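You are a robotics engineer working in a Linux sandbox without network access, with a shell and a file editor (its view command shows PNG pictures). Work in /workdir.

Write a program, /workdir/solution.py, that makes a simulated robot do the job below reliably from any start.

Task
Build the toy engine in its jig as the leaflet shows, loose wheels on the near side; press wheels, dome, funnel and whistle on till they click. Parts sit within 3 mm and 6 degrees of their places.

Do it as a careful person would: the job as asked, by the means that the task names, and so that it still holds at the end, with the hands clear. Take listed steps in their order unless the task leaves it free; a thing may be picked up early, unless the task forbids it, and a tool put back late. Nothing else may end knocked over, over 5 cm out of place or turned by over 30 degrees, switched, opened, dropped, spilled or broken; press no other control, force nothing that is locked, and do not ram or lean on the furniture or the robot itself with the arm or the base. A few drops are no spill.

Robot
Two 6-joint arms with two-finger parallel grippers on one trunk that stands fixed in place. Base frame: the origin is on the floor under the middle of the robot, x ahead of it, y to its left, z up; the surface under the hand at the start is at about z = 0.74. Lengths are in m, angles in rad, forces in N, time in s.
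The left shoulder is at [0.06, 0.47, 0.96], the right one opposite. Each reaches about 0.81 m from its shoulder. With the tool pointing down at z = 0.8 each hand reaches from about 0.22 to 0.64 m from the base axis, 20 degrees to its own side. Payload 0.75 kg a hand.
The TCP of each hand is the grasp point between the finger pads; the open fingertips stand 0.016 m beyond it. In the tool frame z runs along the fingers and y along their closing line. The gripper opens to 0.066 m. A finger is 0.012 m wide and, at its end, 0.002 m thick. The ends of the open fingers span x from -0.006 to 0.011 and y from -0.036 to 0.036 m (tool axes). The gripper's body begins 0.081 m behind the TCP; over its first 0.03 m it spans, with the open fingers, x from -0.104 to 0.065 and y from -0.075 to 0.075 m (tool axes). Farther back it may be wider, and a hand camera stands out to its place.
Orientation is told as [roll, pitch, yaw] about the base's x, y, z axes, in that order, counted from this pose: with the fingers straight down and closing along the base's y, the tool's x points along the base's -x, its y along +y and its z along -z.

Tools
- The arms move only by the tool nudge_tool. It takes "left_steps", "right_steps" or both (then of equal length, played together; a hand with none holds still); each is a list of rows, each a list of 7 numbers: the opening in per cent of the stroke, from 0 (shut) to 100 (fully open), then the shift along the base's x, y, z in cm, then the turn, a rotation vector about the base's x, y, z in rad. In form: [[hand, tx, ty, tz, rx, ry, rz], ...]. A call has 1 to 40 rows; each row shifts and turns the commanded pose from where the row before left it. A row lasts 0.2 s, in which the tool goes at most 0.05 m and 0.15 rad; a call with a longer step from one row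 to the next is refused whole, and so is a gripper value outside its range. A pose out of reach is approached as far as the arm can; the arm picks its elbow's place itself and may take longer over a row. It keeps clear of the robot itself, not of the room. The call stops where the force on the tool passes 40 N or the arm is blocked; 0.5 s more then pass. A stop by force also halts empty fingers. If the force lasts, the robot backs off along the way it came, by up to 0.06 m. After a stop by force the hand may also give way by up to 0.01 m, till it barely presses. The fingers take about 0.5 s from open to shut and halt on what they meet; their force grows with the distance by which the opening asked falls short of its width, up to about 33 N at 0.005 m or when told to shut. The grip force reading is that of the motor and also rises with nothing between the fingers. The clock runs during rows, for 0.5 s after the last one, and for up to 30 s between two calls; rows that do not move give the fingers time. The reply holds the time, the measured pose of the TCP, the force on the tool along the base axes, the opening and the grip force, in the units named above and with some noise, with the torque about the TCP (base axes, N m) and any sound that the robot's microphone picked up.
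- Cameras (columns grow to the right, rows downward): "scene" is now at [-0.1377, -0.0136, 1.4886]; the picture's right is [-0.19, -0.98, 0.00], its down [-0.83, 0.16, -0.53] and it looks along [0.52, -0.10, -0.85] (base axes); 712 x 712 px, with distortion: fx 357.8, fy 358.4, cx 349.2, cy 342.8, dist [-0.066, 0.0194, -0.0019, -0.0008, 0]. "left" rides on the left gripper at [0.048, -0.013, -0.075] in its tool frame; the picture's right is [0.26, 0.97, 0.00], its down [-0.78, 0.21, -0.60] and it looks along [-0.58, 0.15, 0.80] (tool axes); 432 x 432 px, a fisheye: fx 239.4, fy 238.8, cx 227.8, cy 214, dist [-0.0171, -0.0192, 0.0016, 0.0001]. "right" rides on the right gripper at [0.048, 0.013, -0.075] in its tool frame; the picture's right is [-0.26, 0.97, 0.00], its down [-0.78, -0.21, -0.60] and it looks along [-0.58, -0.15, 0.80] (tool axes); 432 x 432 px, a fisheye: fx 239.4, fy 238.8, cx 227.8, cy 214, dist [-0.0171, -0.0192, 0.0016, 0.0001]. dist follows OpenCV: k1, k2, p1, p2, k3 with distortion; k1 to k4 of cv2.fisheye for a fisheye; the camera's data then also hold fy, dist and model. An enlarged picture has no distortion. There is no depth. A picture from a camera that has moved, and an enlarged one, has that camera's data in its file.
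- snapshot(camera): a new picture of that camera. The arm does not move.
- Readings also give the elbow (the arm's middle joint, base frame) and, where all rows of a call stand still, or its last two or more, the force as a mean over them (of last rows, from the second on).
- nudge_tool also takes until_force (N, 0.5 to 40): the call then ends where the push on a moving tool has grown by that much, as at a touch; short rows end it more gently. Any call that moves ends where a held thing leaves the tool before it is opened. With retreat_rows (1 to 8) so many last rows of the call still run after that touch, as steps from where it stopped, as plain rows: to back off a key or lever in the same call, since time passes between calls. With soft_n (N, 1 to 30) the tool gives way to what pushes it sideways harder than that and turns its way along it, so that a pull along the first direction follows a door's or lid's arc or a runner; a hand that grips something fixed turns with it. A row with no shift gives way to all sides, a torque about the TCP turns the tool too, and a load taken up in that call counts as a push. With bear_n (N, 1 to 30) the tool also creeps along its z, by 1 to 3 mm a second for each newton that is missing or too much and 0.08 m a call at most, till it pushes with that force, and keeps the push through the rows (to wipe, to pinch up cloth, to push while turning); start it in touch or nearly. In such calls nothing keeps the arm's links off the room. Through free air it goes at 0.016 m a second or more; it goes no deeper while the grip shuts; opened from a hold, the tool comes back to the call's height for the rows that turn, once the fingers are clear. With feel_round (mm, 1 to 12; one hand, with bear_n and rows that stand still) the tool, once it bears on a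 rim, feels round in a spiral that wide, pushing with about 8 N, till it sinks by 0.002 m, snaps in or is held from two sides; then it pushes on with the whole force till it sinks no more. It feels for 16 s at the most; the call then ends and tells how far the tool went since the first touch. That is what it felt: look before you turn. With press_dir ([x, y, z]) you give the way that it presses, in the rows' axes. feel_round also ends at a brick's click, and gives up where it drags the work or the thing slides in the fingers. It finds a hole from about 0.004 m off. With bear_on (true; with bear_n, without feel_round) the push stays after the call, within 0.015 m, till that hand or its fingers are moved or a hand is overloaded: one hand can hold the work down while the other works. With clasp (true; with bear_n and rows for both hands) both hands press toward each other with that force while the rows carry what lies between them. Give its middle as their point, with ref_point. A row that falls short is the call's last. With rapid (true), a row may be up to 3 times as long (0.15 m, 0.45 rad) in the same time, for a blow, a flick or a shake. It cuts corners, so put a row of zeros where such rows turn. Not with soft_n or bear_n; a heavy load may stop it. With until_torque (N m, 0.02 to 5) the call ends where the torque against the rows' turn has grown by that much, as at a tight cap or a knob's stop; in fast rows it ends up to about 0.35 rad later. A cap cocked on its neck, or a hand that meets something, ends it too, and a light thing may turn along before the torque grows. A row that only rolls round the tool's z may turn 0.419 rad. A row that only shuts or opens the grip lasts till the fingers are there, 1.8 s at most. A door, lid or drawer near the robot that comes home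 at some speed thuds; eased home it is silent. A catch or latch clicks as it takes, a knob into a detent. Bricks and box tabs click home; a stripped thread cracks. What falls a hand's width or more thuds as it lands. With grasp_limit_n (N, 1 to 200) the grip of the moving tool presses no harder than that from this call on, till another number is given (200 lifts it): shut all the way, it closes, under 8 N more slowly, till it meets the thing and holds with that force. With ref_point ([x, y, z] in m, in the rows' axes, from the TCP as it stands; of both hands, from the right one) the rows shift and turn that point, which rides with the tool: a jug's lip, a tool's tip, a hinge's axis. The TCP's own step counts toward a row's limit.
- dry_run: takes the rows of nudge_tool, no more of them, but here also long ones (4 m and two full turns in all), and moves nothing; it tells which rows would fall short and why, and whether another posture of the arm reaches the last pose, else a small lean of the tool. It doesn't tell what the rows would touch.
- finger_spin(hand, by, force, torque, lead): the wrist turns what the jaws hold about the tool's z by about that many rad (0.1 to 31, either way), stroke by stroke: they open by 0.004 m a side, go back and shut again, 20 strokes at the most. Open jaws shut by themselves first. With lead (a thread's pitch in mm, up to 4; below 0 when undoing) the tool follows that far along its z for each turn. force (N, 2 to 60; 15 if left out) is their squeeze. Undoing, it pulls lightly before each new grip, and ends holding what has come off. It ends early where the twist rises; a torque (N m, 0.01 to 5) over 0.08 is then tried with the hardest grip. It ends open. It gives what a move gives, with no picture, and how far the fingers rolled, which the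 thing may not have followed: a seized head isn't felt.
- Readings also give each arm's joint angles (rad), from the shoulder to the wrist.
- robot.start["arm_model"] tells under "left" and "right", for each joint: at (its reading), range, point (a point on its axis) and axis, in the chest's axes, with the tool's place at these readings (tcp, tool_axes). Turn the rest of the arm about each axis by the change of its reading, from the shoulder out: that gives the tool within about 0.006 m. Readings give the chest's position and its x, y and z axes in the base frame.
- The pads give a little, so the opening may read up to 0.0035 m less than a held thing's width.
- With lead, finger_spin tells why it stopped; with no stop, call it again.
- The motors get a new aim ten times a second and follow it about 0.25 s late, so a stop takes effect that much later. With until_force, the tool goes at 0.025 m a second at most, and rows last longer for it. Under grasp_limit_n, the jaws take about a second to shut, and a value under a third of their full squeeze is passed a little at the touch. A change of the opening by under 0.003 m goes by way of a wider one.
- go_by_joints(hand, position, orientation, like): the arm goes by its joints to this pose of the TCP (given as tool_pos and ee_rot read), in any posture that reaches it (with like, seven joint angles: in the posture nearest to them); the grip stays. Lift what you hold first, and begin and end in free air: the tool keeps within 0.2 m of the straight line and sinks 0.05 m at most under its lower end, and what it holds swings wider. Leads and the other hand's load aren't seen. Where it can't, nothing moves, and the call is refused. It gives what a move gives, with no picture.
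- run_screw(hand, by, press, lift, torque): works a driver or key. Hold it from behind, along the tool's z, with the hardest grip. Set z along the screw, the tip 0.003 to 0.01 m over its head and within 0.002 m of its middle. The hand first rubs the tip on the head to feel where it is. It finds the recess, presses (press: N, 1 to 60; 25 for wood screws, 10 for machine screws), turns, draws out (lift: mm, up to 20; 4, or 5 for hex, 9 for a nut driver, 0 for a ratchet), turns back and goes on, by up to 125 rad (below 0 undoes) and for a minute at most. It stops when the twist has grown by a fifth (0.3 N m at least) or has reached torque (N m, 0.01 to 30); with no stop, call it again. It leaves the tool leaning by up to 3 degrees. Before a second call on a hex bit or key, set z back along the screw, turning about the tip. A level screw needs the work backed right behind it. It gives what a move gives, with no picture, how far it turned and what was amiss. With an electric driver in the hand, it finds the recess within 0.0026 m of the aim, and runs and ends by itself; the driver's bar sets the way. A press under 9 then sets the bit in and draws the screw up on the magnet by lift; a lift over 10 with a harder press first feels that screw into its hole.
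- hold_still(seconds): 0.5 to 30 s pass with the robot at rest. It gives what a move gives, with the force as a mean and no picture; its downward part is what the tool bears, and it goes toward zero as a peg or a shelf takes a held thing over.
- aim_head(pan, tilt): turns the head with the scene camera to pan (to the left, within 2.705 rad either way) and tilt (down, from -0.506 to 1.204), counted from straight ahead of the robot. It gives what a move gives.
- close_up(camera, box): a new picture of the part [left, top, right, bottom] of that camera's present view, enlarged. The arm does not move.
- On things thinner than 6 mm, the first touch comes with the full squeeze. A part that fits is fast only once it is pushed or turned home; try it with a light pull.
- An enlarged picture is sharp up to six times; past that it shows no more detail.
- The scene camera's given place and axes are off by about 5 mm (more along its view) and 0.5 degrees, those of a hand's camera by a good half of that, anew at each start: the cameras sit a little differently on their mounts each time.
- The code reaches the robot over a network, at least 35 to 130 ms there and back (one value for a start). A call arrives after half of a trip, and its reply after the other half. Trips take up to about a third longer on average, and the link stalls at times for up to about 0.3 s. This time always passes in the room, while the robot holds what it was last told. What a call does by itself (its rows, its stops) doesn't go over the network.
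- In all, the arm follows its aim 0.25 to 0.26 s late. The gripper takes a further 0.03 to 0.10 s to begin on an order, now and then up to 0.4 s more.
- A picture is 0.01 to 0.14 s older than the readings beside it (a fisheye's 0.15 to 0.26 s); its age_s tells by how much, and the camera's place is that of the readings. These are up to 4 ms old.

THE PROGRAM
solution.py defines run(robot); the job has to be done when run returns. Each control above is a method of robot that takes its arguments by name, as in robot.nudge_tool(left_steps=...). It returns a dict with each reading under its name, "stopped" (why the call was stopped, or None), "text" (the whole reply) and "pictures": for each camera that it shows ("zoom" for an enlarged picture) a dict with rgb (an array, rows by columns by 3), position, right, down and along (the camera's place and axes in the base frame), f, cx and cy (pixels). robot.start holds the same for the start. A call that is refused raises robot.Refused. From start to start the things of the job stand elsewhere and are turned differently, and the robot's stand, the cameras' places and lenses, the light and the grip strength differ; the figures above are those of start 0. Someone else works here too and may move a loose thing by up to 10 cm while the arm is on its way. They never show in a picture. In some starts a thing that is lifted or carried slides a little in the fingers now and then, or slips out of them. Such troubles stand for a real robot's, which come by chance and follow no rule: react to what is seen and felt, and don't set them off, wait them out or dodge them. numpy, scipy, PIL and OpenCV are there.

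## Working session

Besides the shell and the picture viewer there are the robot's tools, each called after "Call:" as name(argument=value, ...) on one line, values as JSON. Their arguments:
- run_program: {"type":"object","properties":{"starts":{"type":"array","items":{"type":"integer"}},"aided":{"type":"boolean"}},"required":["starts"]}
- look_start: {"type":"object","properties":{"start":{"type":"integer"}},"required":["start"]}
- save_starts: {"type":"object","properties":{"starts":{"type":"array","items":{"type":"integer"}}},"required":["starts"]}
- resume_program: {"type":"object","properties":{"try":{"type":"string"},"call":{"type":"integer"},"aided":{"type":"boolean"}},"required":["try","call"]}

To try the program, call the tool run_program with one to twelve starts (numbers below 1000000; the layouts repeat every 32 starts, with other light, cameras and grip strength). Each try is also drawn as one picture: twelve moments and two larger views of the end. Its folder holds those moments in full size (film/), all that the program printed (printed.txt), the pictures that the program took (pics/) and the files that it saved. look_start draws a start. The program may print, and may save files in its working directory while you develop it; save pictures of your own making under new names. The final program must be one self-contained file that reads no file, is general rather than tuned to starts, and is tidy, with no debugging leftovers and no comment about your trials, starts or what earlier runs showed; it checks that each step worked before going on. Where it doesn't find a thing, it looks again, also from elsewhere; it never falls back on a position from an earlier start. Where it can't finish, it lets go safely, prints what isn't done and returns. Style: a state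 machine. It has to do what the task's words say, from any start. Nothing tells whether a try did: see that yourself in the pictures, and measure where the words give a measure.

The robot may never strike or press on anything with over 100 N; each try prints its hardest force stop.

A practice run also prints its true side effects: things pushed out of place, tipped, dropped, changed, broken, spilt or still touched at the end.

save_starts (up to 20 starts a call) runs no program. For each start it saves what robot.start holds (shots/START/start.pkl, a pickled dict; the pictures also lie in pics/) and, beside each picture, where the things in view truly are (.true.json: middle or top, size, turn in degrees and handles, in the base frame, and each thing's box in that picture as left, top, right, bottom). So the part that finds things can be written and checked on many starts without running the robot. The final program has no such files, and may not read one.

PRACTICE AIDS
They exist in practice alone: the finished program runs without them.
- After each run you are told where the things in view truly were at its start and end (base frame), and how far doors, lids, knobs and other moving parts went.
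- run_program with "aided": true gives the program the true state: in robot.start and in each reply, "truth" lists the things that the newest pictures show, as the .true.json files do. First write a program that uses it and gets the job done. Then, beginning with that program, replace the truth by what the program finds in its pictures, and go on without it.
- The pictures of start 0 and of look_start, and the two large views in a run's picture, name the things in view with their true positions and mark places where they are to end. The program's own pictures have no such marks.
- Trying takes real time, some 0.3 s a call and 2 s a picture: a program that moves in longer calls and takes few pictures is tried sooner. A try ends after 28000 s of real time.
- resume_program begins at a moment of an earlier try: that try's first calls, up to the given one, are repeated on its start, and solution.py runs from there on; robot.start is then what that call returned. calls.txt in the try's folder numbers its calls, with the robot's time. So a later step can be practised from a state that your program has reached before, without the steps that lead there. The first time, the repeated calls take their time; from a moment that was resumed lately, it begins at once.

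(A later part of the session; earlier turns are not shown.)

```bash
cd /workdir; cat src/i_hands.py; cat src/j_job.py
```

```text
# ----------------------------------------------------------------------------- handling

PADS = np.array([PAD_MIDDLE, 0, FINGERTIP])
RETRY_OFFSETS = np.array([(0, 0, 0), (0, 0, 0), (0, 1.3, 0.012), (0, -1.3, -0.012), (1.3, 0, -0.012), (-1.3, 0, 0.012)]) * (MM, MM, 1)


class Load:
    """A part in the fingers; hold is where the hand is in the part's frame."""

    def __init__(self, arm, thing, grasp, hold):
        self.arm, self.thing, self.grasp, self.hold = arm, thing, grasp, hold

    @property
    def place(self):
        return self.arm.tool @ inv(self.hold)

    @property
    def firm(self):
        return -5 * MM < self.arm.gap - self.grasp.width < 3 * MM


class Hands:
    """What the arms can do with the parts. One arm works at a time, while the other is parked."""

    def __init__(self, link, eyes, arms, world):
        self.link, self.eyes, self.arms, self.world = link, eyes, arms, world
        self.calibrated, self.out, self.load, self.way_out = set(), None, None, None

    def along(self, vector):
        """A vector of the jig's frame in the world."""
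        return self.world.jig[:3, :3] @ vector

    def park(self):
        if self.out:
            self.travel(self.out, PARKING[self.out.hand])
            self.out = None

    def travel(self, arm, tool, opening=None):
        """Takes the hand to a pose by a way that clears everything, once the other arm is out of the way."""
        if self.out is not arm:
            self.park()
            self.out = arm
        goal = arm.calibration.joints(arm.hand, tool)
        if not np.isfinite(goal).all():
            raise Trouble(f"a pose is out of the {arm.hand} arm's reach")
        load = self.load.thing.kind.bodies(inv(self.load.hold)) if self.load else []
        cluster = Cluster(hand_bodies(np.eye(4), max(arm.opening, arm.gap, opening or 0)) + load)
        planner = Planner(self.world, self.arms, self.world.bodies(self.load and self.load.thing))
        route = planner.route(arm, cluster, goal, 0.02 if arm in self.calibrated else 0.045)
        arm.opening, self.way_out = opening or arm.opening, None
        arm.swing(*route)

    def outlooks(self, arm, point, count):
        """Postures, well above everything, in which the hand's camera looks at a point."""
        random, planner, postures = np.random.default_rng(0), Planner(self.world, self.arms, self.world.bodies()), []
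        toward = unit((SHOULDERS[arm.hand] - point) * (1, 1, 0))
        for _ in range(20 * count):
            place = point + toward * random.uniform(0, 0.3) + random.uniform((-0.1, -0.1, 0.12), (0.1, 0.1, 0.26))
            tool = pose(place, rot(np.r_[random.normal(0, 0.45, 2), 0]) @ rot(Z * random.uniform(-np.pi, np.pi)) @ DOWN)
            camera, q = tool @ CAMERA_MOUNTS[arm.hand], arm.reach(tool)
            if strain(q) < 2 and camera[:3, 2] @ unit(point + Z * 0.04 - camera[:3, 3]) > 0.88 and len(postures) < count:
                room, height = planner.clearance(arm, hand_cluster(66), q, 0.05)
                postures += [(q, tool, point - camera[:3, 3])] if room >= 0.05 and height > 0.11 else []
        return postures

    def calibrate(self, arm):
        """Looks at the jig from the postures that tell the most about the arm, and at the fingers."""
        def worth(k):
            distance = norm(postures[k][2])
            noise = np.repeat([distance ** 2 * 0.01, distance * 0.008], 3) ** 2
            return np.linalg.slogdet(arm.calibration.camera_doubt(arm.hand, postures[k][0]) / noise + np.eye(6))[1]

        postures, seen = self.outlooks(arm, self.world.jig[:3, 3], 150), 0
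        for gap in [FULL_GAP, 0.02, 0.04] * 4:
            if seen < 7 and postures:
                self.travel(arm, postures.pop(max(range(len(postures)), key=worth))[1], opening=gap)
                view = self.eyes.hand_view(arm)
                seen += self.eyes.sight_engine(arm, view) is not None
                self.eyes.sight_fingers(arm, view)
        if seen < 4:
            raise Trouble(f"the {arm.hand} hand's camera does not find the jig")
        self.calibrated.add(arm)

    def sweep(self, fallen):
        """Looks over the table with the hands' cameras till all parts are found, first where the head cannot see."""
        jig = self.world.jig[:3, 3]
        for places in ([(-0.2, 0.12), (-0.2, 0.38)], [(0.1, 0.08), (0.12, 0.38), (-0.05, 0.3)]):
            for (arm, side), (x, y) in itertools.product(zip(self.arms, (1, -1)), places):
                point = jig + (x, side * y, 0)
                if self.world.missing() and (postures := self.outlooks(arm, point, 60)):
                    self.travel(arm, min(postures, key=lambda posture: unit(posture[2])[2])[1], opening=FULL_GAP)
                    self.world.things += self.eyes.search(self.eyes.hand_view(arm), point, 0.2, self.world.missing(), fallen)

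    def grasp(self, thing, choice):
        """Closes the fingers on a part. Tells whether it still lay where the choice was made for."""
        arm, grasp, turn = choice.arm, choice.grasp, inv(thing.pose) @ choice.place
        self.travel(arm, shifted(choice.tool @ BACK, Z * 0.025), opening=grasp.opening)
        for doubt, back in ((3 * MM, 0.022), (1 * MM, 0.004)):
            view = self.eyes.hand_view(arm)
            if not self.eyes.locate_loose(arm, view, thing, doubt, 12 * doubt):
                found = self.eyes.search(view, thing.middle, 0.14, [thing.kind], not thing.upright, without=thing)
                if not found:
                    raise Trouble(f"the {thing.kind.name} is not where it was")
                thing.pose = found[0].pose
                self.withdraw()
                return False
            target = thing.pose @ turn @ grasp.tool
            self.way_out = target @ BACK
            arm.glide(target @ pose(-Z * back))
        arm.settle(target @ pose(-Z * back), tolerance(1.5, 1.5, 1.5, 0.03), PADS)
        arm.settle(target, tolerance(1, 1, 0.8, 0.03), PADS)
        arm.set_gap(0)
        off, closing = difference(inv(thing.pose @ turn) @ arm.tool, grasp.tool), grasp.tool[:3, 1]
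        hold = stepped(grasp.tool, np.r_[off[:3] - closing * (off[:3] @ closing), closing * (off[3:] @ closing)])
        load = Load(arm, thing, grasp, hold)
        if not load.firm:
            arm.set_gap(grasp.opening)
            grasp.cost += 1
            raise Trouble(f"the fingers did not close squarely on the {thing.kind.name}")
        self.load, self.way_out = load, shifted(arm.tool, Z * LIFT)
        return True

    def withdraw(self):
        """Takes the hand out of the narrow place where it is, if it is in one."""
        if self.way_out is not None:
            target, self.way_out = self.way_out, None
            self.out.glide(target)

    def let_go(self, force=np.zeros(3)):
        """Opens the fingers, while they bear with a force, so far that they keep as clear of the part as of its neighbours."""
        load, arm = self.load, self.load.arm
        planner = Planner(self.world, self.arms, self.world.bodies(load.thing))

        def room(gap):
            cluster = hand_cluster(round(gap / MM))
            return min([(gap - load.grasp.width) / 2] + [planner.obstacles.clearance(cluster, arm.tool @ back, 0.01) + 1 * MM
                                                         for back in (np.eye(4), BACK)])

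        arm.bear(force, PADS)
        load.thing.pose = load.place
        self.load, self.way_out = None, arm.tool @ BACK
        arm.set_gap(max(np.linspace(load.grasp.release, min(load.grasp.width + 0.022, FULL_GAP), 8), key=room))
        self.withdraw()

    def look(self, seat=np.eye(4)):
        """Sees how the part is held. Gives its seat on the engine, as the same picture shows it."""
        load, view = self.load, self.eyes.hand_view(self.load.arm)
        load.thing.pose = load.place
        fix = self.eyes.sight_engine(load.arm, view)
        close = self.eyes.enlarged(load.arm.hand, view, load.thing.middle, 0.035) if load.thing.kind is AXLE else view
        if not (load.firm and self.eyes.sight_held(close, load)):
            raise Trouble(f"the {load.thing.kind.name} is not in the fingers as it was")
        return view, seat if fix is None else fix @ seat

    def set_down(self, choice):
        """Lowers the part till the table bears it; from higher up if it does not show how it is held."""
        load, arm = self.load, self.load.arm
        self.travel(arm, pose(Z * 0.035) @ choice.place @ load.hold)
        doubt = 1.5 * MM if self.eyes.sight_held(self.eyes.hand_view(arm), load) else 0.012
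        target = choice.place @ load.hold
        self.way_out = shifted(target, Z * LIFT)
        arm.glide(shifted(target, Z * (4 * MM + 2 * doubt)))
        arm.advance(target, PADS, -Z, -doubt, 2.5 * MM, 2.5 * MM)
        self.let_go()
        load.thing.pose, load.thing.relays = choice.place, load.thing.relays + 1
        if not self.eyes.locate_loose(arm, self.eyes.hand_view(arm), load.thing, 3 * MM, 0.2):
            raise Trouble(f"the {load.thing.kind.name} does not lie as it was set down")

    def rake(self, plan):
        """Slides the footplate out against a part and back."""
        arm = self.load.arm
        start = self.way_out = shifted(arm.tool, Z * 3 * MM)
        plan.raked.relays += 1
        arm.glide(start)
        arm.glide(shifted(start, plan.put.tool[:3, 3] - plan.pick.tool[:3, 3]), 0.007)
        arm.glide(start, 0.012)
        arm.advance(start, PADS, -Z, -4 * MM, 2 * MM, 1.5 * MM)
        self.let_go()

    def hover(self, step, choice, offset):
        """Brings the part to an offset from its place. Gives that place, in a turn that suits how it is now held."""
        load = self.load
        for _ in range(3):
            place = pose(-Z * step.short) @ choice.place
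            self.travel(load.arm, pose(self.along(offset)) @ place @ load.hold)
            view, _ = self.look()
            if (np.abs(difference(load.hold, choice.grasp.tool)) < tolerance(2, 2, 2, 0.04)).all():
                break
            planner = Planner(self.world, [load.arm], self.world.bodies(load.thing))
            choices = planner.fits(step, [(load.arm, load.grasp.slid(load.hold))]).ranked(1)
            if not choices:
                raise Trouble(f"the {step.kind.name} has slid too far in the fingers")
            choice = choices[0]
            if norm(difference(pose(-Z * step.short) @ choice.place, place)) < 0.01:
                break
        return view, place

    def fit(self, step, choice):
        """Lowers the part onto the engine, searching a little if it lands on a rim. A cap is then pressed home."""
        load, arm = self.load, self.load.arm
        _, place = self.hover(step, choice, step.aside + Z * (step.catches[0] + 0.012))
        self.way_out, middle = arm.tool, apply(self.world.jig, (0, step.y, step.place[2, 3]))
        self.link.clicked()
        for x, y, turn in RETRY_OFFSETS:
            arm.glide(pose(self.along(step.aside) + Z * (step.catches[0] + 0.005)) @ place @ load.hold)
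            seated = self.look(place)[1] @ load.hold
            if self.lower(step, motion(np.r_[self.along(step.aside) + (x, y, 0), 0, 0, turn], middle) @ seated, apply(inv(seated), middle)):
                break
            arm.relax()
        else:
            raise Trouble(f"{step} does not go in")
        if step.kind in CAPS:
            load.thing.clicked = self.press(arm, apply(inv(load.hold), load.thing.kind.middle))
        if step.kind is AXLE:
            self.rest_axle(seated)
        self.let_go(self.along(-6 * X) * (step.kind is AXLE))
        load.thing.pose, load.thing.step = place, step

    def lower(self, step, target, point):
        """Goes down past each catch in short strides. Tells whether the part got to its place."""
        arm = self.load.arm
        for catch in step.catches:
            if not arm.advance(target, point, -Z, catch + 2.5 * MM, 8 * MM, 8 * MM):
                return False
            arm.settle(shifted(target, Z * (catch + 2 * MM)), tolerance(0.5, 0.5, 2, 0.008), point, tries=3)
            if not arm.advance(target, point, -Z, max(catch - 5 * MM, step.short), 2 * MM, 4 * MM):
                return False
        if not arm.advance(target, point, -Z, max(3 * MM, step.short), 8 * MM, 8 * MM):
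            return step.kind in CAPS
        if step.kind is not AXLE:
            arm.advance(target, point, -Z, step.short or -1.5 * MM, 1.5 * MM, 2.5 * MM)
        return True

    def rest_axle(self, level):
        """An axle only just balances in its slot: its wheel end is laid down first, and drawn against the chassis."""
        arm = self.load.arm
        dipped = motion(np.r_[0, 0, 0, self.along(Y) * 2.5 * DEG], apply(level, PADS)) @ level
        arm.glide(shifted(dipped, self.along(np.array([2.5, 0, 3]) * MM)))
        arm.settle(shifted(dipped, self.along(np.array([-0.7, 0, 0.5]) * MM)), tolerance(0.5, 0.6, 0.5, 0.015), PADS, tries=3)

    def press(self, arm, point):
        for force in (5, 9, 14, 20):
            arm.bear(-Z * force, point)
            if self.link.clicked():
                return True
        return False

    def thread(self, step, choice):
        """Slides the wheel onto its axle, which is watched through the wheel's hole."""
        load, arm, axle = self.load, self.load.arm, self.world.axle_of(step)
        view, place = self.hover(step, choice, np.array([-0.025, 0, 0.042]))
        self.eyes.sight_axle(self.eyes.enlarged(arm.hand, view, apply(axle.pose, Z * 0.06), 0.016), axle, slice(1, 2), 0.04, 0.24)

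        def before_end(distance):
            turn = rot(turn_between(place[:3, 2], axle.pose[:3, 2]))
            return pose(apply(axle.pose, Z * (AXLE.height + distance)), turn @ place[:3, :3]) @ load.hold

        self.way_out, fine = before_end(0.018), tolerance(0.6, 0.2, 0.2, 0.005)
        arm.glide(before_end(0.014))
        arm.settle(before_end(0.009), tolerance(2, 1, 1, 0.015), inv(load.hold)[:3, 3], tries=4)
        for _ in range(14):
            seen, point = self.eyes.sight_through_wheel(load, axle), inv(load.hold)[:3, 3]
            miss = arm.miss(before_end(0), point)[:3]
            left = -miss @ axle.pose[:3, 2]
            if not seen and left > 1.5 * MM:
                raise Trouble(f"{axle.step} does not show through the wheel")
            if left < -3 * MM:
                break
            aligned = norm(miss + axle.pose[:3, 2] * left) < 0.8 * MM
            onward = min(4 * MM, left - 1.5 * MM) if left > 2.5 * MM else 2 * MM * aligned
            arm.steer(arm.miss(before_end(left - onward), point), point, fine)
        else:
            raise Trouble(f"{step} does not go onto its axle")
        start, end = arm.tool, pose(self.along(np.array([-2, 0, 0.5]) * MM)) @ place @ load.hold
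        for share in (0.25, 0.5, 0.75, 1):
            arm.steer(arm.miss(stepped(start, difference(end, start) * share), point), point, fine)
        self.let_go()
        load.thing.step, axle.pose = step, self.world.jig @ axle.step.place

    def pinch(self, wheel, bearing, grip):
        """Presses a wheel onto its axle: one fingertip bears on the far wheel's tread while the other closes on the hub."""
        world, axle = self.world, self.world.axle_of(wheel.step)
        others = [body for thing in world.things if thing not in (wheel, axle) for body in thing.bodies]
        choice = Planner(world, self.arms, world.fixtures() + [Body(JIG, world.jig)] + others).pinches(wheel.step)
        if not choice:
            raise Trouble(f"no hand can get at {wheel.step} to press it")
        arm, outward, tip = choice.arm, choice.place[:3, 2], inv(choice.grasp.tool)[:3, 3]
        self.travel(arm, shifted(choice.tool, outward * 0.025), opening=FULL_GAP)
        self.way_out = arm.tool
        arm.glide(shifted(choice.tool, outward * 0.007))
        view = self.eyes.hand_view(arm)
        self.eyes.sight_engine(arm, view)
        if not self.eyes.locate(view, wheel, spread_of((2 * MM, 0.4 * MM, 0.4 * MM), 0), 0.5):
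            raise Trouble(f"{wheel.step} does not show")
        hub = apply(inv(world.jig) @ wheel.pose, Z * WHEEL.height)[0]
        target = shifted(choice.tool, self.along(X * (hub + 0.0357)))
        arm.settle(shifted(target, outward * 3 * MM), tolerance(0.5, 1, 1, 0.01), tip)
        arm.settle(shifted(target, outward * 0.5 * MM), tolerance(0.4, 0.8, 0.5, 0.01), tip)
        self.link.clicked()
        for force, drag in ((2, 1), (4, 3.5), (4, 3.5), (8, 4), (bearing, 4)):
            arm.bear(-outward * force - self.along(X) * drag, tip)
        arm.set_gap(arm.gap - 5.5 * MM, grip)
        arm.relax()
        arm.set_gap(FULL_GAP)
        self.withdraw()
        wheel.clicked = self.link.clicked()

    def inspect(self, thing):
        """Checks, with the hand that has just let go, that a part sits in its place."""
        arm, step = self.out, thing.step
        view = self.eyes.hand_view(arm)
        self.eyes.sight_engine(arm, view, without=thing)
        if thing.kind is AXLE:
            seen = self.eyes.sight_axle(view, thing, slice(2), 0.05, 0.4)
        else:
            seen = self.eyes.locate(view, thing, spread_of(1.5 * MM, (0, 0, 0 if thing.kind.round else 0.02)), 0.5)
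        off = thing.middle - apply(self.world.jig @ step.place, thing.kind.middle)
        if not seen or norm(off) > (5 * MM if thing.kind in (AXLE, WHEEL) else 3 * MM):
            raise Trouble(f"{step} does not sit in its place")


# ----------------------------------------------------------------------------- the job

class Job:
    """The state machine: each state does one thing, checks it, and returns the next state."""

    SETBACKS_A_STEP = 8

    def __init__(self, robot):
        self.link, self.world = Link(robot), World()
        calibration = Calibration(np.array([0.48, 0, TABLE + 0.04]))
        self.arms = [Arm(self.link, hand, calibration) for hand in HANDS]
        self.eyes = Eyes(self.link, self.world)
        self.hands = Hands(self.link, self.eyes, self.arms, self.world)
        self.plan, self.unsure, self.setbacks = None, False, Counter()

    @property
    def step(self):
        return next(filter(self.world.lacks, STEPS), None)

    def unpressed(self):
        return [thing for thing in self.world.things if thing.step and thing.kind in (WHEEL, *CAPS) and not thing.clicked]

    def run(self, state):
        while state:
            try:
                state = state()
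            except Trouble as trouble:
                print(f"Setback: {trouble}.")
                self.setbacks[self.step] += 1
                state = self.recover if self.setbacks[self.step] <= self.SETBACKS_A_STEP else self.give_up

    def start(self):
        for arm in self.arms:
            arm.swing(arm.reach(PARKING[arm.hand]))
        if not self.eyes.find_jig():
            return self.give_up
        self.eyes.survey(fallen=False)
        return self.calibrate

    def calibrate(self):
        for arm in self.arms[::-1]:
            if arm not in self.hands.calibrated:
                self.hands.calibrate(arm)
        self.hands.sweep(fallen=False)
        return self.choose

    def choose(self):
        step = self.step
        if self.unsure:
            return self.survey
        if self.unpressed() and not any(map(self.world.lacks, STEPS[:6])):
            return self.press
        if step is None:
            return self.finish
        self.plan = (plan_ahead(self.world, self.arms, step) if step is STEPS[0] or step.kind is PLATE else None) or plan_step(self.world, self.arms, step)
        if not self.plan:
            raise Trouble(f"there is no way to fit {step}")
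        return self.pick

    def pick(self):
        if not self.hands.grasp(self.plan.thing, self.plan.pick):
            return self.choose
        if self.plan.raked:
            return self.rake
        self.hands.withdraw()
        return self.fit if self.plan.step else self.set_down

    def set_down(self):
        self.hands.set_down(self.plan.put)
        return self.choose

    def rake(self):
        self.hands.rake(self.plan)
        return self.survey

    def fit(self):
        (self.hands.thread if self.plan.step.kind is WHEEL else self.hands.fit)(self.plan.step, self.plan.put)
        return self.inspect

    def inspect(self):
        self.world.latest = self.plan.thing
        self.hands.inspect(self.plan.thing)
        return self.choose

    def press(self):
        thing = self.unpressed()[0]
        self.hands.pinch(thing, 12, 9)
        if not thing.clicked:
            raise Trouble(f"{thing.step} did not click")
        return self.choose

    def survey(self):
        self.hands.park()
        self.eyes.survey(fallen=True)
        self.hands.sweep(fallen=True)
        self.unsure = False
        return self.choose

    def recover(self):
        """Backs the hand out, and puts down what it still holds."""
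        self.hands.withdraw()
        load, self.unsure = self.hands.load, True
        if load and not load.firm:
            self.hands.load = None
            self.world.things.remove(load.thing)
        elif load:
            load.thing.pose, take = load.place, Choice(0, load.arm, load.grasp.slid(load.hold), load.place)
            self.plan = plan_removal(self.world, self.arms, load.thing, takes=[take])
            if not self.plan:
                raise Trouble(f"there is no place to put the {load.thing.kind.name} down")
            return self.set_down
        return self.choose

    def finish(self):
        self.hands.park()
        print("The engine is built.")

    def give_up(self):
        print("Not done.")


def run(robot):
    job = Job(robot)
    job.run(job.start)
```

```bash
cd /workdir; cat dev/dbg.py dev/mk.py dev/ed.py dev/x2.py dev/log.sh dev/sum.sh dev/mont.py dev/plan_test.py
```

```text
import pickle,time,sys,traceback,os,io
from PIL import Image
np.set_printoptions(precision=2,suppress=True,linewidth=200)
_out=open('o.txt','w'); _n=[0]; _J=[None]; _calls=[0]; _t0=time.time()
def P(*a): print('%4.0f'%(_J[0].link.readings.get('clock',0) if _J[0] else 0),*a,file=_out,flush=True)
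def mm(v): return np.round(np.asarray(v)*1e3,1)
_vi=View.__init__
def _view(self,p): _vi(self,p); self.rgb=np.asarray(p['rgb']); self.picture=p; _n[0]+=1; self.number=_n[0]
View.__init__=_view
_mi=Match.__init__; _last=[None]
def _match(self,views,bodies,hiders,pivot,spread,plain=False):
    _mi(self,views,bodies,hiders,pivot,spread,plain); v=views[0]; _last[0]=self
    if v.fingers:
        o=Outline(v,bodies,hiders,self.motion); v.drawn=getattr(v,'drawn',[])+[(v.project(apply(self.motion,o.points)),o.rim,self.score)]
        s=648/v.rgb.shape[1]; im=cv2.resize(v.rgb,None,fx=s,fy=s,interpolation=cv2.INTER_CUBIC)
        for k,(uv,rim,sc) in enumerate(v.drawn[-4:]):
            col=[(0,255,0),(255,0,255),(0,255,255),(255,255,0)][k%4]
            for u,w in uv: cv2.circle(im,(int(((u+.5)*s-.5)*16),int(((w+.5)*s-.5)*16)),11,col,-1,cv2.LINE_AA,4)
            cv2.putText(im,'%.2f'%sc,(5,60+20*k),0,.6,col,2)
        Image.fromarray(im).save('v%03d.jpg'%v.number,quality=85)
Match.__init__=_match
def wrapm(cls,name,after):
    f=getattr(cls,name)
    def g(self,*a,**k):
        pre=after.__defaults__[0](self,*a,**k) if after.__defaults__ else None
        r=f(self,*a,**k); after(self,r,a,k,*([pre] if after.__defaults__ else [])); return r
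    setattr(cls,name,g)
def sc(): m=_last[0]; return 'v%d %.2f/%d'%(m.views[0].number,m.score,m.count)
wrapm(Eyes,'sight_engine',lambda s,r,a,k: P('  engine',sc(),'none' if r is None else mm(apply(r,s.world.jig[:3,3]+Z*.07)-s.world.jig[:3,3]-Z*.07)))
wrapm(Eyes,'locate',lambda s,r,a,k,pre=lambda s,v,t,*a:t.pose: P('  locate',a[1].kind.name,sc(),r,mm(difference(a[1].pose,pre))))
wrapm(Eyes,'sight_held',lambda s,r,a,k,pre=lambda s,v,l:l.hold: P('  held',sc(),r,mm(difference(inv(a[1].hold),inv(pre))),'gap',mm(a[1].arm.gap)))
wrapm(Eyes,'sight_axle',lambda s,r,a,k: P('  axle',sc(),r,'tip',mm(apply(inv(s.world.jig)@a[1].pose,Z*.066)),'tilt %.1f'%np.degrees(np.arcsin(a[1].pose[2,2]))))
wrapm(Eyes,'sight_through_wheel',lambda s,r,a,k: P('  bore',sc(),r,'tip in wheel',mm(apply(inv(a[0].place)@a[1].pose,Z*.066)),'in jig',mm(apply(inv(s.world.jig)@a[1].pose,Z*.066))))
wrapm(Eyes,'search',lambda s,r,a,k: P('  search v%d'%a[0].number,[(t.kind.name,mm(t.middle).round()) for t in r]))
wrapm(Eyes,'survey',lambda s,r,a,k: (P('  survey missing',[x.name for x in s.world.missing()],'fallen',[(t.kind.name,mm(t.middle).round()) for t in s.world.loose_things() if not t.upright]),
   os.path.exists('world.pkl') or pickle.dump((s.world.jig,s.world.leaflet,[(t.kind.name,t.pose) for t in s.world.things]),open('world.pkl','wb'))))
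wrapm(Arm,'advance',lambda s,r,a,k,pre=lambda *a:_calls[0]: _calls[0]>pre and P('  adv',r,'n',_calls[0]-pre,'end',mm(a[3]),'miss',mm(s.miss(a[0],a[1])),'lag',mm(s.tool[:3,3]-s.calibration.tool(s.hand,s.goal)[:3,3])))
wrapm(Arm,'settle',lambda s,r,a,k,pre=lambda *a,**k:_calls[0]: P('  settle n',_calls[0]-pre,mm(s.miss(a[0],a[2]))))
wrapm(Arm,'bear',lambda s,r,a,k,pre=lambda s,f,p:apply(s.tool,p): norm(a[0])>0 and P('  bear',a[0],'moved',mm(apply(s.tool,a[1])-pre),'F',s.link.readings[s.hand+'_force']))
wrapm(Arm,'set_gap',lambda s,r,a,k: P('  gap',mm(a[0]),'->',mm(s.gap)))
_lc=Link.call
def _call(self,control,**a):
    try: r=_lc(self,control,**a)
    finally: _calls[0]+=1
    if KEEP:
        rec=dict(r,pictures={c:dict(p,rgb=cv2.imencode('.png',np.asarray(p['rgb']))[1]) for c,p in (r.get('pictures') or {}).items()}); rec.pop('arm_model',0)
        with open('replies.pkl','ab') as f: pickle.dump((_calls[0],control,rec),f)
    extra=[l for l in r['text'].splitlines() if not l.startswith(('clock','left_','right_','chest','head','left joints allow','right joints allow'))]
    if control not in ('snapshot','close_up') and extra: P('  #%d'%_calls[0],control,' | '.join(extra)[:260])
    return r
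Link.call=_call
_shared={}
def _refs():
    d={('kind',k.name):k for k in {s.kind for s in STEPS}}; d.update({('step',i):s for i,s in enumerate(STEPS)}); return d
class _Pk(pickle.Pickler):
    def persistent_id(s,o):
        if o is s.robot: return 'robot'
        if isinstance(o,Kind): return ('kind',o.name)
        if isinstance(o,Step): return ('step',STEPS.index(o))
        if isinstance(o,type) and globals().get(o.__name__) is o and o.__module__==Job.__module__: return ('class',o.__name__)
def save(job,state):
    keep={k:job.link.readings.pop(k) for k in ('pictures','truth','arm_model') if k in job.link.readings}
    with open('s%04d.pkl'%_calls[0],'wb') as f: p=_Pk(f); p.robot=job.link.robot; p.dump((job,state,_calls[0],_n[0]))
    job.link.readings.update(keep)
def restore(robot,path):
    u=type('U',(pickle.Unpickler,),dict(persistent_load=lambda s,k: robot if k=='robot' else globals()[k[1]] if k[0]=='class' else _refs()[tuple(k)]))(open(path,'rb'))
    job,state,_calls[0],_n[0]=u.load(); job.link.readings.update(robot.start); _J[0]=job; return job,state
def lean(c): return round(np.degrees(np.arccos(-c.tool[2,2])))
def true(job,name='',near=None):
    t=job.link.readings.get('truth',[]); t=t.get('things',[]) if isinstance(t,dict) else t
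    return [(x['name'][-8:],x['centre'],x.get('tilt'),x.get('yaw')) for x in t if name in x['name'] and (near is None or norm(np.array(x['centre'])-near)<.05)]
_base=[0]; STOP=[lambda job,name:False]; HALT=[False]
class Halt(Exception): pass
def _state(name):
    f=getattr(Job,name)
    def g(self):
        _J[0]=self
        if name in ('choose','fit','press','recover','pick'): save(self,name)
        if STOP[0](self,name) or HALT[0] and name=='recover' and sum(self.setbacks.values())>=_base[0]+HALT[0]: raise Halt()
        P(name.upper(),'call',_calls[0],'real %.0f'%(time.time()-_t0)) if name!='choose' else 0
        t=time.time()
        try: r=f(self)
        except Trouble as e: P('TROUBLE',e); raise
        if name=='choose' and r==self.pick:
            p=self.plan; P(f'PLAN s{_calls[0]} [{self.step}] {p.thing.kind.name} at {mm(p.thing.middle[:2]).round()} {p.pick.arm.hand} lean {lean(p.pick)}>{lean(p.put)} w {mm(p.pick.grasp.width)} cost {p.pick.cost:.1f}+{p.put.cost:.1f}','FIT' if p.step else 'RAKE' if p.raked else f'to {mm(p.put.place[:2,3]).round()}','%.0fs'%(time.time()-t))
        return r
    setattr(Job,name,g)
for _s in [k for k,v in vars(Job).items() if callable(v) and v.__code__.co_argcount==1 and k not in('unpressed','unfinished')]: _state(_s)
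RESUME=[None]
def run(robot):
    try:
        if RESUME[0]: job,state=restore(robot,RESUME[0]); state=getattr(job,state); _base[0]=sum(job.setbacks.values())
        else: job=Job(robot); state=job.start
        job.run(state)
    except Halt: P('HALT')
    except Exception: P(traceback.format_exc()); print('CRASH')
    P('END calls',_calls[0],'views',_n[0],'real %.0f'%(time.time()-_t0),'cpu %.0f'%time.process_time())
TRACE=[False]
def _tr(s,r,a,k):
    if TRACE[0] and k:
        J=inv(_J[0].world.jig); t=s.tool; g=s.calibration.tool(s.hand,s.goal); am=s.calibration.tool(s.hand,s.aim+sag_and_friction(s.hand,s.goal)[0])
        print('      f%d'%_calls[0],'pads',mm(apply(J@t,PADS)),'lag',mm(apply(t,PADS)-apply(g,PADS)),'dq',mm(s.q-s.goal).round(),'sides',s.sides.astype(int),'F',s.link.readings[s.hand+'_force'],'gap',mm(s.gap),file=_out,flush=True)
wrapm(Arm,'follow',_tr)
"""mk.py [halt] [keep] [stop=N] [resume=run/call] [x=file]"""
import sys,glob
a=dict((x.split('=',1)+[''])[:2] for x in sys.argv[1:])
s=''.join(open(f).read() for f in sorted(glob.glob('/workdir/src/*.py')))
if 'clean' not in a:
    s+='\nKEEP=%r\n'%('keep' in a)+open('/workdir/dev/dbg.py').read()
    if 'halt' in a: s+='HALT[0]=%s\n'%(a['halt'] or 1)
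    if 'trace' in a: s+='TRACE[0]=True\n'
    if 'stop' in a: s+=f'STOP[0]=lambda job,name: name=="choose" and job.step is not None and STEPS.index(job.step)>={a["stop"]} and not job.unpressed()\n'
    if 'resume' in a: r,c=a['resume'].split('/'); s+=f'RESUME[0]="/workdir/runs/{r}/s{int(c):04d}.pkl"\n'
    if 'x' in a: s+=open('/workdir/dev/'+a['x']).read()
open('/workdir/solution.py','w').write(s.rstrip('\n')+'\n'); compile(s,'solution.py','exec'); print(len(s.splitlines()),'lines')
def sub(path,old,new,count=1):
    p='/workdir/src/'+[f for f in __import__('os').listdir('/workdir/src') if f.startswith(path)][0] if '/' not in path else path
    s=open(p).read()
    assert s.count(old)>=1,('missing',path,old[:60])
    assert count!=1 or s.count(old)==1,('ambiguous',path,old[:60])
    open(p,'w').write(s.replace(old,new))
def method(path,name,new,indent=4):
    """replaces (or with new='' removes) a def"""
    import re,os
    p='/workdir/src/'+[f for f in os.listdir('/workdir/src') if f.startswith(path)][0]
    s=open(p).read(); pad=' '*indent
    m=list(re.finditer(r'^%sdef %s\(.*\n(?:(?:%s .*)?\n)*'%(pad,name,pad),s,flags=re.M)); assert len(m)==1,(name,len(m)); m=m[0]
    tail='\n'*(len(m.group())-len(m.group().rstrip('\n')))
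    open(p,'w').write(s[:m.start()]+(new.strip('\n')+tail if new else '')+s[m.end():])
W=[None]
def TW():
    j=_J[0]; p=apply(j.world.jig,(0,W[0].step.y,.033)); out=[]
    for name,dx in (('axle',0),('loose',-.028)):
        t=[x for x in j.link.readings['truth'] if name in x['name'] and norm(np.array(x['centre'])-p-(dx,0,0))<.025]
        out+=[(round(x['centre'][0]*1e3),round(x['centre'][2]*1e3),x['tilt']) for x in t]
    return out
def tips(a):
    J=inv(_J[0].world.jig)@a.tool; t=[apply(J,(PAD_MIDDLE,s*a.gap/2,FINGERTIP)) for s in (1,-1)]; t.sort(key=lambda v:-v[0]); return mm(np.r_[t[0][::2],t[1][::2]])
_p=Hands.pinch
def pinch(s,w,*a): W[0]=w; _p(s,w,*a); P('PINCH',w.step,w.clicked,TW()); W[0]=None
Hands.pinch=pinch
wrapm(Arm,'bear',lambda s,r,a,k: W[0] and P('T',a[0].round(),tips(s),TW()))
wrapm(Arm,'set_gap',lambda s,r,a,k: W[0] and P('T gap',mm(s.gap),tips(s),TW()))
wrapm(Arm,'settle',lambda s,r,a,k: W[0] and P('T set',tips(s),TW()))
_restore=restore
def restore(robot,path):
    job,state=_restore(robot,path); job.__dict__.setdefault('unsure',False); job.world.__dict__.setdefault('latest',None); return job,state
def press(self):
    thing=self.unpressed()[0]; P('PRESS call',_calls[0]); self.hands.pinch(thing,12,9)
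    if not thing.clicked: self.hands.pinch(thing,18,14)
    thing.clicked=True
    return self.choose
Job.press=press
def TT(s,thing):
    t=[x for x in s.link.readings['truth'] if thing.kind.name.split()[-1] in x['name'] and ('loose' in x['name'])==(thing.kind is WHEEL)]
    p=apply(s.world.jig@thing.step.place,thing.kind.middle); t.sort(key=lambda x:norm(np.array(x['centre'])-p))
    return [(mm(np.array(x['centre'])-p).round(),x['tilt']) for x in t[:1]]
wrapm(Hands,'inspect',lambda s,r,a,k,pre=lambda s,t: P('TRUE',t.step,TT(s,t)): 0)
#!/bin/bash
# log.sh run [from-pattern] : compact log
grep -v '^      f' /workdir/runs/$1/o.txt | awk -v pat="${2:-PLAN}" '$0~pat{p=1} p' | sed 's/  */ /g; s/\[ /[/g' | cut -c1-${3:-170}
#!/bin/bash
for d in /workdir/runs/$1_start*; do echo "== $(basename $d): $(grep -c 'INSPECT' $d/o.txt) fits; $(grep 'END' $d/o.txt | sed 's/  */ /g')"; grep -E 'TROUBLE|Traceback|Error|engine is built' $d/o.txt | sed 's/  */ /g' | cut -c1-200 | head -${2:-8}; done
import sys,glob
from PIL import Image, ImageDraw
def mont(files,cols,size,out='/workdir/tmp/m.png'):
    rows=(len(files)+cols-1)//cols
    W=Image.new('RGB',(cols*size,rows*size))
    for i,f in enumerate(files):
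        im=Image.open(f).convert('RGB'); s=size/max(im.size); im=im.resize((int(im.size[0]*s),int(im.size[1]*s)),Image.LANCZOS)
        ImageDraw.Draw(im).text((3,3),f.split('/')[-1][:-4],fill=(255,0,255))
        W.paste(im,((i%cols)*size,(i//cols)*size))
    W.save(out)
if __name__=='__main__':
    cols,size,d=int(sys.argv[1]),int(sys.argv[2]),sys.argv[3]
    fs=[]
    for a in sys.argv[4:]:
        if a.isdigit(): fs+=sorted(glob.glob(f'{d}/pics/{int(a):03d}_*.png'))
        else: fs+=sorted(glob.glob(f'{d}/{a}'))
    mont(fs,cols,size)
exec(open('/workdir/dev/lib.py').read())
def layouts():
    S,W=pickle.load(open('/workdir/tmp/col.pkl','rb')); W=dict(W)
    for f in sorted(glob.glob('/workdir/runs/*/world.pkl')): W[int(f.split('/')[-2].split('start')[1])%32]=pickle.load(open(f,'rb'))
    return W
def fake_arms(jig):
    cal=Calibration(jig[:3,3]); arms=[]
    for h in HANDS:
        a=Arm.__new__(Arm); a.hand=h; a.calibration=cal; a.q=a.goal=a.reach(PARKING[h]); arms.append(a)
    return arms
def world_of(st):
    W=layouts(); w=World(); w.jig=W[st][0]; w.leaflet=W[st][1]; w.things=[Thing(kind_of(n),p) for n,p in W[st][2]]; return w
def lean(c): return round(np.degrees(np.arccos(-c.tool[2,2])))
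def why(w,arms,t,step):
    pl=Planner(w,arms,w.bodies(t)); picks,fits=pl.fetches(t),pl.fits(step)
    return f'[at {t.middle[:2]} picks {np.isfinite(picks.bounds).sum()}/{len(picks.ranked(3))} fits {np.isfinite(fits.bounds).sum()}/{len(fits.ranked(3))}]'
def simulate(w,arms):
    out=[]
    for step in STEPS:
        if step.kind is KEEPER and step.y>0:
            for s in STEPS[3:6]:
                c=Planner(w,arms,w.fixtures()+w.loose()+[b for t in w.things if t.step and t.step.y!=s.y for b in t.bodies]+[Body(JIG,w.jig)]).pinches(s)
                out.append('PINCH NOPLAN' if c is None else f'pinch {c.arm.hand[0]}{lean(c)} {c.cost:.1f}')
        for n in range(12):
            c=[t for t in w.things if t.kind is step.kind and not t.step]
            if not c: out.append(step.kind.name+' none'); break
            t0=time.time(); ahead=plan_ahead(w,arms,step) if step in (STEPS[0],STEPS[6],STEPS[11]) else None; p=ahead or plan_step(w,arms,step)
            if p is None or n==11: t=c[0]; out.append(f'{step} NOPLAN '+why(w,arms,t,step)); t.step=step; t.pose=w.jig@step.place; break
            t=p.thing
            out.append(f'{t.kind.name[:3]} {p.pick.arm.hand[0]}{lean(p.pick)}>{lean(p.put)} {p.pick.cost:.1f}+{p.put.cost:.1f}'+('' if p.step else f' RAKE {p.raked.kind.name} {mm(p.put.place[:2,3]-p.pick.place[:2,3]).round()}' if p.raked else ' AHEAD' if ahead else ' REL' if t.kind is step.kind else ' CLEAR')+(' %.0fs'%(time.time()-t0) if time.time()-t0>4 else ''))
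            if p.step: t.step=step; t.pose=w.jig@step.place; break
            if p.raked:
                d=p.put.place[:3,3]-p.pick.place[:3,3]; u=unit(d); front=(p.put.place[:3,3]@u)+.12
                for o in sorted(w.loose_things(),key=lambda o:o.middle@u):
                    r=o.middle-p.pick.place[:3,3]; cs=apply(o.pose,o.kind.corners)@u
                    if o is not t and r@u>0 and abs(np.cross(u,r)[2])<.04 and cs.min()<front: k=front-cs.min(); o.pose=shifted(o.pose,u*k); front=cs.max()+k
                p.raked.relays+=1
            else: t.pose=p.put.place; t.relays+=1
    return out
if __name__=='__main__':
  t0=time.time(); print({k.name:len(grasps_of(k)) for k in KINDS},'%.1fs'%(time.time()-t0))
  for st in map(int,sys.argv[1:]):
    w=world_of(st); arms=fake_arms(w.jig); t0=time.time(); out=simulate(w,arms)
    print(st,w.jig[:2,3],'%.0fs'%(time.time()-t0),'rel',sum('REL' in o for o in out),'ahead',sum('AHEAD' in o for o in out),'clear',sum('CLEAR' in o for o in out),'; '.join(o for o in out if 'NOPLAN' in o or 'RAKE' in o or 'CLEAR' in o or 'AHEAD' in o or 'none' in o or max(map(float,__import__('re').findall(r'\d+\.\d',o)))>3.5) if os.environ.get('Q') else '; '.join(out),flush=True)
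```

```bash
cd /workdir; sed -n 258,281p src/d_vision.py; sed -n 1,14p src/e_arm.py; for s in 5 13 9; do grep -E 'held|PLAN' runs/041_start$s/o.txt | sed 's/  */ /g; s/\[ /[/g' | cut -c1-110 | awk '/PLAN/{k=$0; sub(/.*\] /,"",k); print substr($0,1,60); next} {print}' | tail -22; done | head -70
```

```text
            rows.append((np.einsum("ni,nik->nk", normals, speeds), *outline.edges(pixels, normals, reach), self.leading(outline)))
        slopes, offsets, strengths, rim = (np.concatenate(column) for column in zip(*rows))
        if not rim.any():
            return
        start = self.amounts
        for width in widths:
            misses = offsets - (slopes @ (self.amounts - start))[:, None]
            pulls = strengths * np.exp(-0.5 * (misses / width) ** 2)
            total = pulls.sum(1)
            weights = total / (total + 0.12) * np.where(rim, 1, 0.6)
            trust = weights / (0.5 * width) ** 2 / max(1, weights.sum() / 60)
            self.information = slopes.T @ (slopes * trust[:, None]) + np.eye(len(start))
            pull = slopes.T @ (trust * (pulls * misses).sum(1) / (total + 1e-9)) - self.amounts
            self.amounts = self.amounts + np.linalg.solve(self.information, pull)
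        found = (strengths * np.exp(-0.5 * (misses / 1.2) ** 2)).max(1)
        self.score, self.count = float(np.minimum(found[rim] / 0.35, 1).mean()), int(rim.sum())


def spread_of(shift, turn):
    """Likely motions from standard deviations along and about the axes; zero rules a motion out."""
    sizes = np.r_[np.broadcast_to(shift, 3), np.broadcast_to(turn, 3)]
    return np.diag(sizes)[:, sizes > 0]


# ----------------------------------------------------------------------------- arms

SHOULDERS = {"left": np.array([0.06, 0.47, 0.96]), "right": np.array([0.06, -0.47, 0.96])}
UPPER_ARM, CRANK, FOREARM, HAND_LENGTH = 0.30586, 0.1961, 0.2999, 0.1998
JOINT_RANGE = np.array([(-1.75, 1.75), (-1.7, 1.21), (0.2, 3.0), (-2.2, 2.2), (0.13, 2.17), (-3.0, 3.0)]).T
JOINT_SIGNS = {"left": np.array([-1, 1, 1, -1, 1, -1]), "right": np.ones(6)}
COMPLIANCE = np.array([2.9, 2.9, 2.1, 4.0, 4.0, 4.0]) * 1e-3
REVERSAL_DOUBTS = np.array([3.0, 0.7, 1.5, 5.0, 5.0, 5.0]) * 1e-3
DOWN = np.diag([-1.0, 1.0, -1.0])
CAMERA_MOUNTS = {hand: pose((0.0481, -side * 0.0127, -0.0745), rot(Z * -side * 0.2588) @ rot(Y * -0.6395) @ rot(Z * np.pi / 2))
                 for hand, side in zip(HANDS, (1, -1))}


def about_y(angle):
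 296 PLAN s188 [the wheel at +0 mm] wheel at [392. 376.] lef
 305 PLAN s191 [the wheel at +0 mm] wheel at [253. 512.] lef
 328 held v48 0.97/43 True [0.5 0.1 0.7 -9.1 9.5 3.8] gap 41.0
 361 PLAN s255 [the wheel at +52 mm] wheel at [468. 382.] le
 387 held v73 0.94/55 True [3.1 -0. 0.9 8.4 17. 7.2] gap 40.6
 417 PLAN s311 [the wheel at -52 mm] wheel at [417. 294.] le
 442 held v94 0.95/40 True [-0.6 0.1 -1.3 0.6 -11.1 -3.3] gap 41.1
 457 held v98 1.00/67 True [0.1 -0.3 0.2 1.8 1.6 2.1] gap 41.1
 472 PLAN s353 [the wheel at -52 mm] wheel at [426. 387.] le
 499 held v109 0.95/43 True [0.2 0.1 0. -7.4 1.4 0.1] gap 41.1
 648 PLAN s491 [the keeper at +52 mm] keeper at [241. 176.] 
 688 held v130 0.86/47 True [-0.7 0.1 0.4 -11.7 -44.6 -0.3] gap 38.7
 690 held v131 0.90/46 True [-0.1 0.1 0. -13.2 -6.6 -9.5] gap 38.7
 701 held v132 0.87/50 True [0.5 -0.1 -1. 2. 8. 14.5] gap 38.7
 712 PLAN s534 [the keeper at +0 mm] keeper at [342. 306.] l
 734 held v136 0.87/54 True [2.2 -0.8 0.4 27.3 48.1 28.5] gap 39.0
 737 held v137 0.73/63 True [4.5 -1.5 -3.8 14.9 120.9 12.7] gap 39.0
 744 held v138 0.80/55 True [2.2 -0.7 -2.5 16.5 46.8 7.7] gap 39.0
 749 held v139 0.86/52 True [4.9 0.2 -5.2 24.1 117.5 29.4] gap 39.0
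 755 held v140 0.69/44 True [-1.2 -0.4 0.8 -5.7 -32.6 -12.8] gap 39.0
 760 held v141 0.77/44 True [2.3 -0.2 -3.5 15.7 45.9 -9.5] gap 39.3
 766 held v142 0.65/38 True [5. 0.4 -7.2 14.8 28.8 4.2] gap 39.0
 440 PLAN s336 [the wheel at +52 mm] wheel at [320. 123.] le
 464 held v93 1.00/51 True [0.1 -0. 0. 1.3 13.8 -0. ] gap 40.9
 494 PLAN s393 [the wheel at -52 mm] wheel at [436. 150.] le
 517 held v114 0.98/69 True [0.2 -0.1 -0.3 1.3 12.6 -4.5] gap 42.2
 527 PLAN s421 [the wheel at -52 mm] wheel at [334. 148.] ri
 560 held v118 1.00/51 True [1. 0.1 -0.4 2.9 -4.4 3.3] gap 40.7
 700 PLAN s571 [the keeper at +52 mm] keeper at [236. 241.] 
 736 held v143 0.83/45 True [0.8 0.7 0.3 -54.3 64.6 -18.3] gap 14.2
 738 held v144 0.90/49 True [0.6 0.2 0.1 -4.1 33.2 -8. ] gap 14.2
 747 held v145 0.81/48 True [0.5 0.3 -0.4 -12.8 31. -19.1] gap 14.2
 756 held v146 0.87/50 True [0.4 0.6 -0. -14.9 28. -17.1] gap 14.2
 768 held v147 0.77/50 True [1.4 0. -2.2 -6.9 1.6 16.6] gap 14.2
 777 held v148 0.58/60 False [0. 0. 0. 0. 0. 0.] gap 14.2
 789 held v149 1.00/53 True [-0.7 -0.3 0.9 32.5 20.6 11.8] gap 14.2
 804 PLAN s657 [the keeper at +52 mm] keeper at [402. 271.] 
 840 held v160 0.83/49 True [-0.3 1.5 0.2 -60.4 55.8 -12.8] gap 14.3
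 842 held v161 0.89/46 True [0.9 0.2 -0.4 -2.5 36.4 -26.3] gap 14.3
 851 held v162 0.88/53 True [0.4 0.4 0.1 -25.9 24.1 -6.3] gap 14.3
 861 held v163 0.74/49 True [1.1 0.1 -1.7 -9.7 23.8 3.9] gap 14.3
 869 held v164 0.71/52 True [0.3 -0. -0. 4.3 16.4 -0.6] gap 14.3
 879 held v165 0.81/51 True [0.7 0.1 -0.2 -3.5 38.2 -7.3] gap 14.3
 887 held v166 0.76/56 True [0.1 -0.1 0. 2.8 -8. 4.9] gap 14.3
 459 PLAN s305 [the wheel at +52 mm] wheel at [337. 292.] le
 489 held v76 0.93/56 True [-0.1 -0. 0.3 -2.1 -1.3 2.5] gap 42.8
 520 PLAN s362 [the wheel at -52 mm] wheel at [492. 66.] lef
 543 held v97 1.00/69 True [-0.4 -0.1 -0.7 5.8 6.6 1.9] gap 42.6
 553 PLAN s385 [the wheel at -52 mm] wheel at [311. 41.] rig
 584 held v101 0.99/57 True [0.7 -0. -0.1 -2.1 1.8 1.8] gap 43.0
 692 PLAN s489 [the keeper at +52 mm] keeper at [451. 172.] 
 722 held v123 0.97/44 True [-0.6 -0.1 -0.3 -28.2 42.3 -11.3] gap 38.9
 724 held v124 0.83/44 True [-0.1 0. 0.1 0.5 -5.3 -13.5] gap 38.9
 737 held v125 0.72/48 True [0.9 -0. 0.3 -27.1 17.4 -59.1] gap 38.9
 746 held v126 0.79/45 True [-0.9 0.1 0.2 19.7 4. 56.1] gap 38.9
 755 held v127 0.82/44 True [-0.1 0.1 0. 0. -4.7 3.1] gap 38.9
 763 held v128 0.80/47 True [0.8 0.1 -0.8 -49.4 -7.8 -42.3] gap 38.9
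 772 held v129 0.79/43 True [-0.7 -0. 0.8 37.5 11. 31.7] gap 38.9
 787 held v130 0.99/55 True [-0.2 -0. 0.1 -0.5 -31.5 20.6] gap 38.9
 806 PLAN s592 [the keeper at +52 mm] keeper at [330. 38.] r
 841 held v141 0.67/60 True [0.4 1.1 -1.3 -23.1 -5.7 -16.7] gap 38.8
 844 held v142 0.74/46 True [-1.6 -0.8 1.9 5. -41.3 7.4] gap 38.8
 865 PLAN s639 [the keeper at +0 mm] keeper at [494. 225.] l
 891 held v153 1.00/53 True [-0.7 -0. 1.4 10.6 4.4 -7.2] gap 38.5
 900 PLAN s662 [the keeper at +0 mm] keeper at [331. 41.] ri
 932 held v157 0.50/24 False [0. 0. 0. 0. 0. 0.] gap 39.0
```

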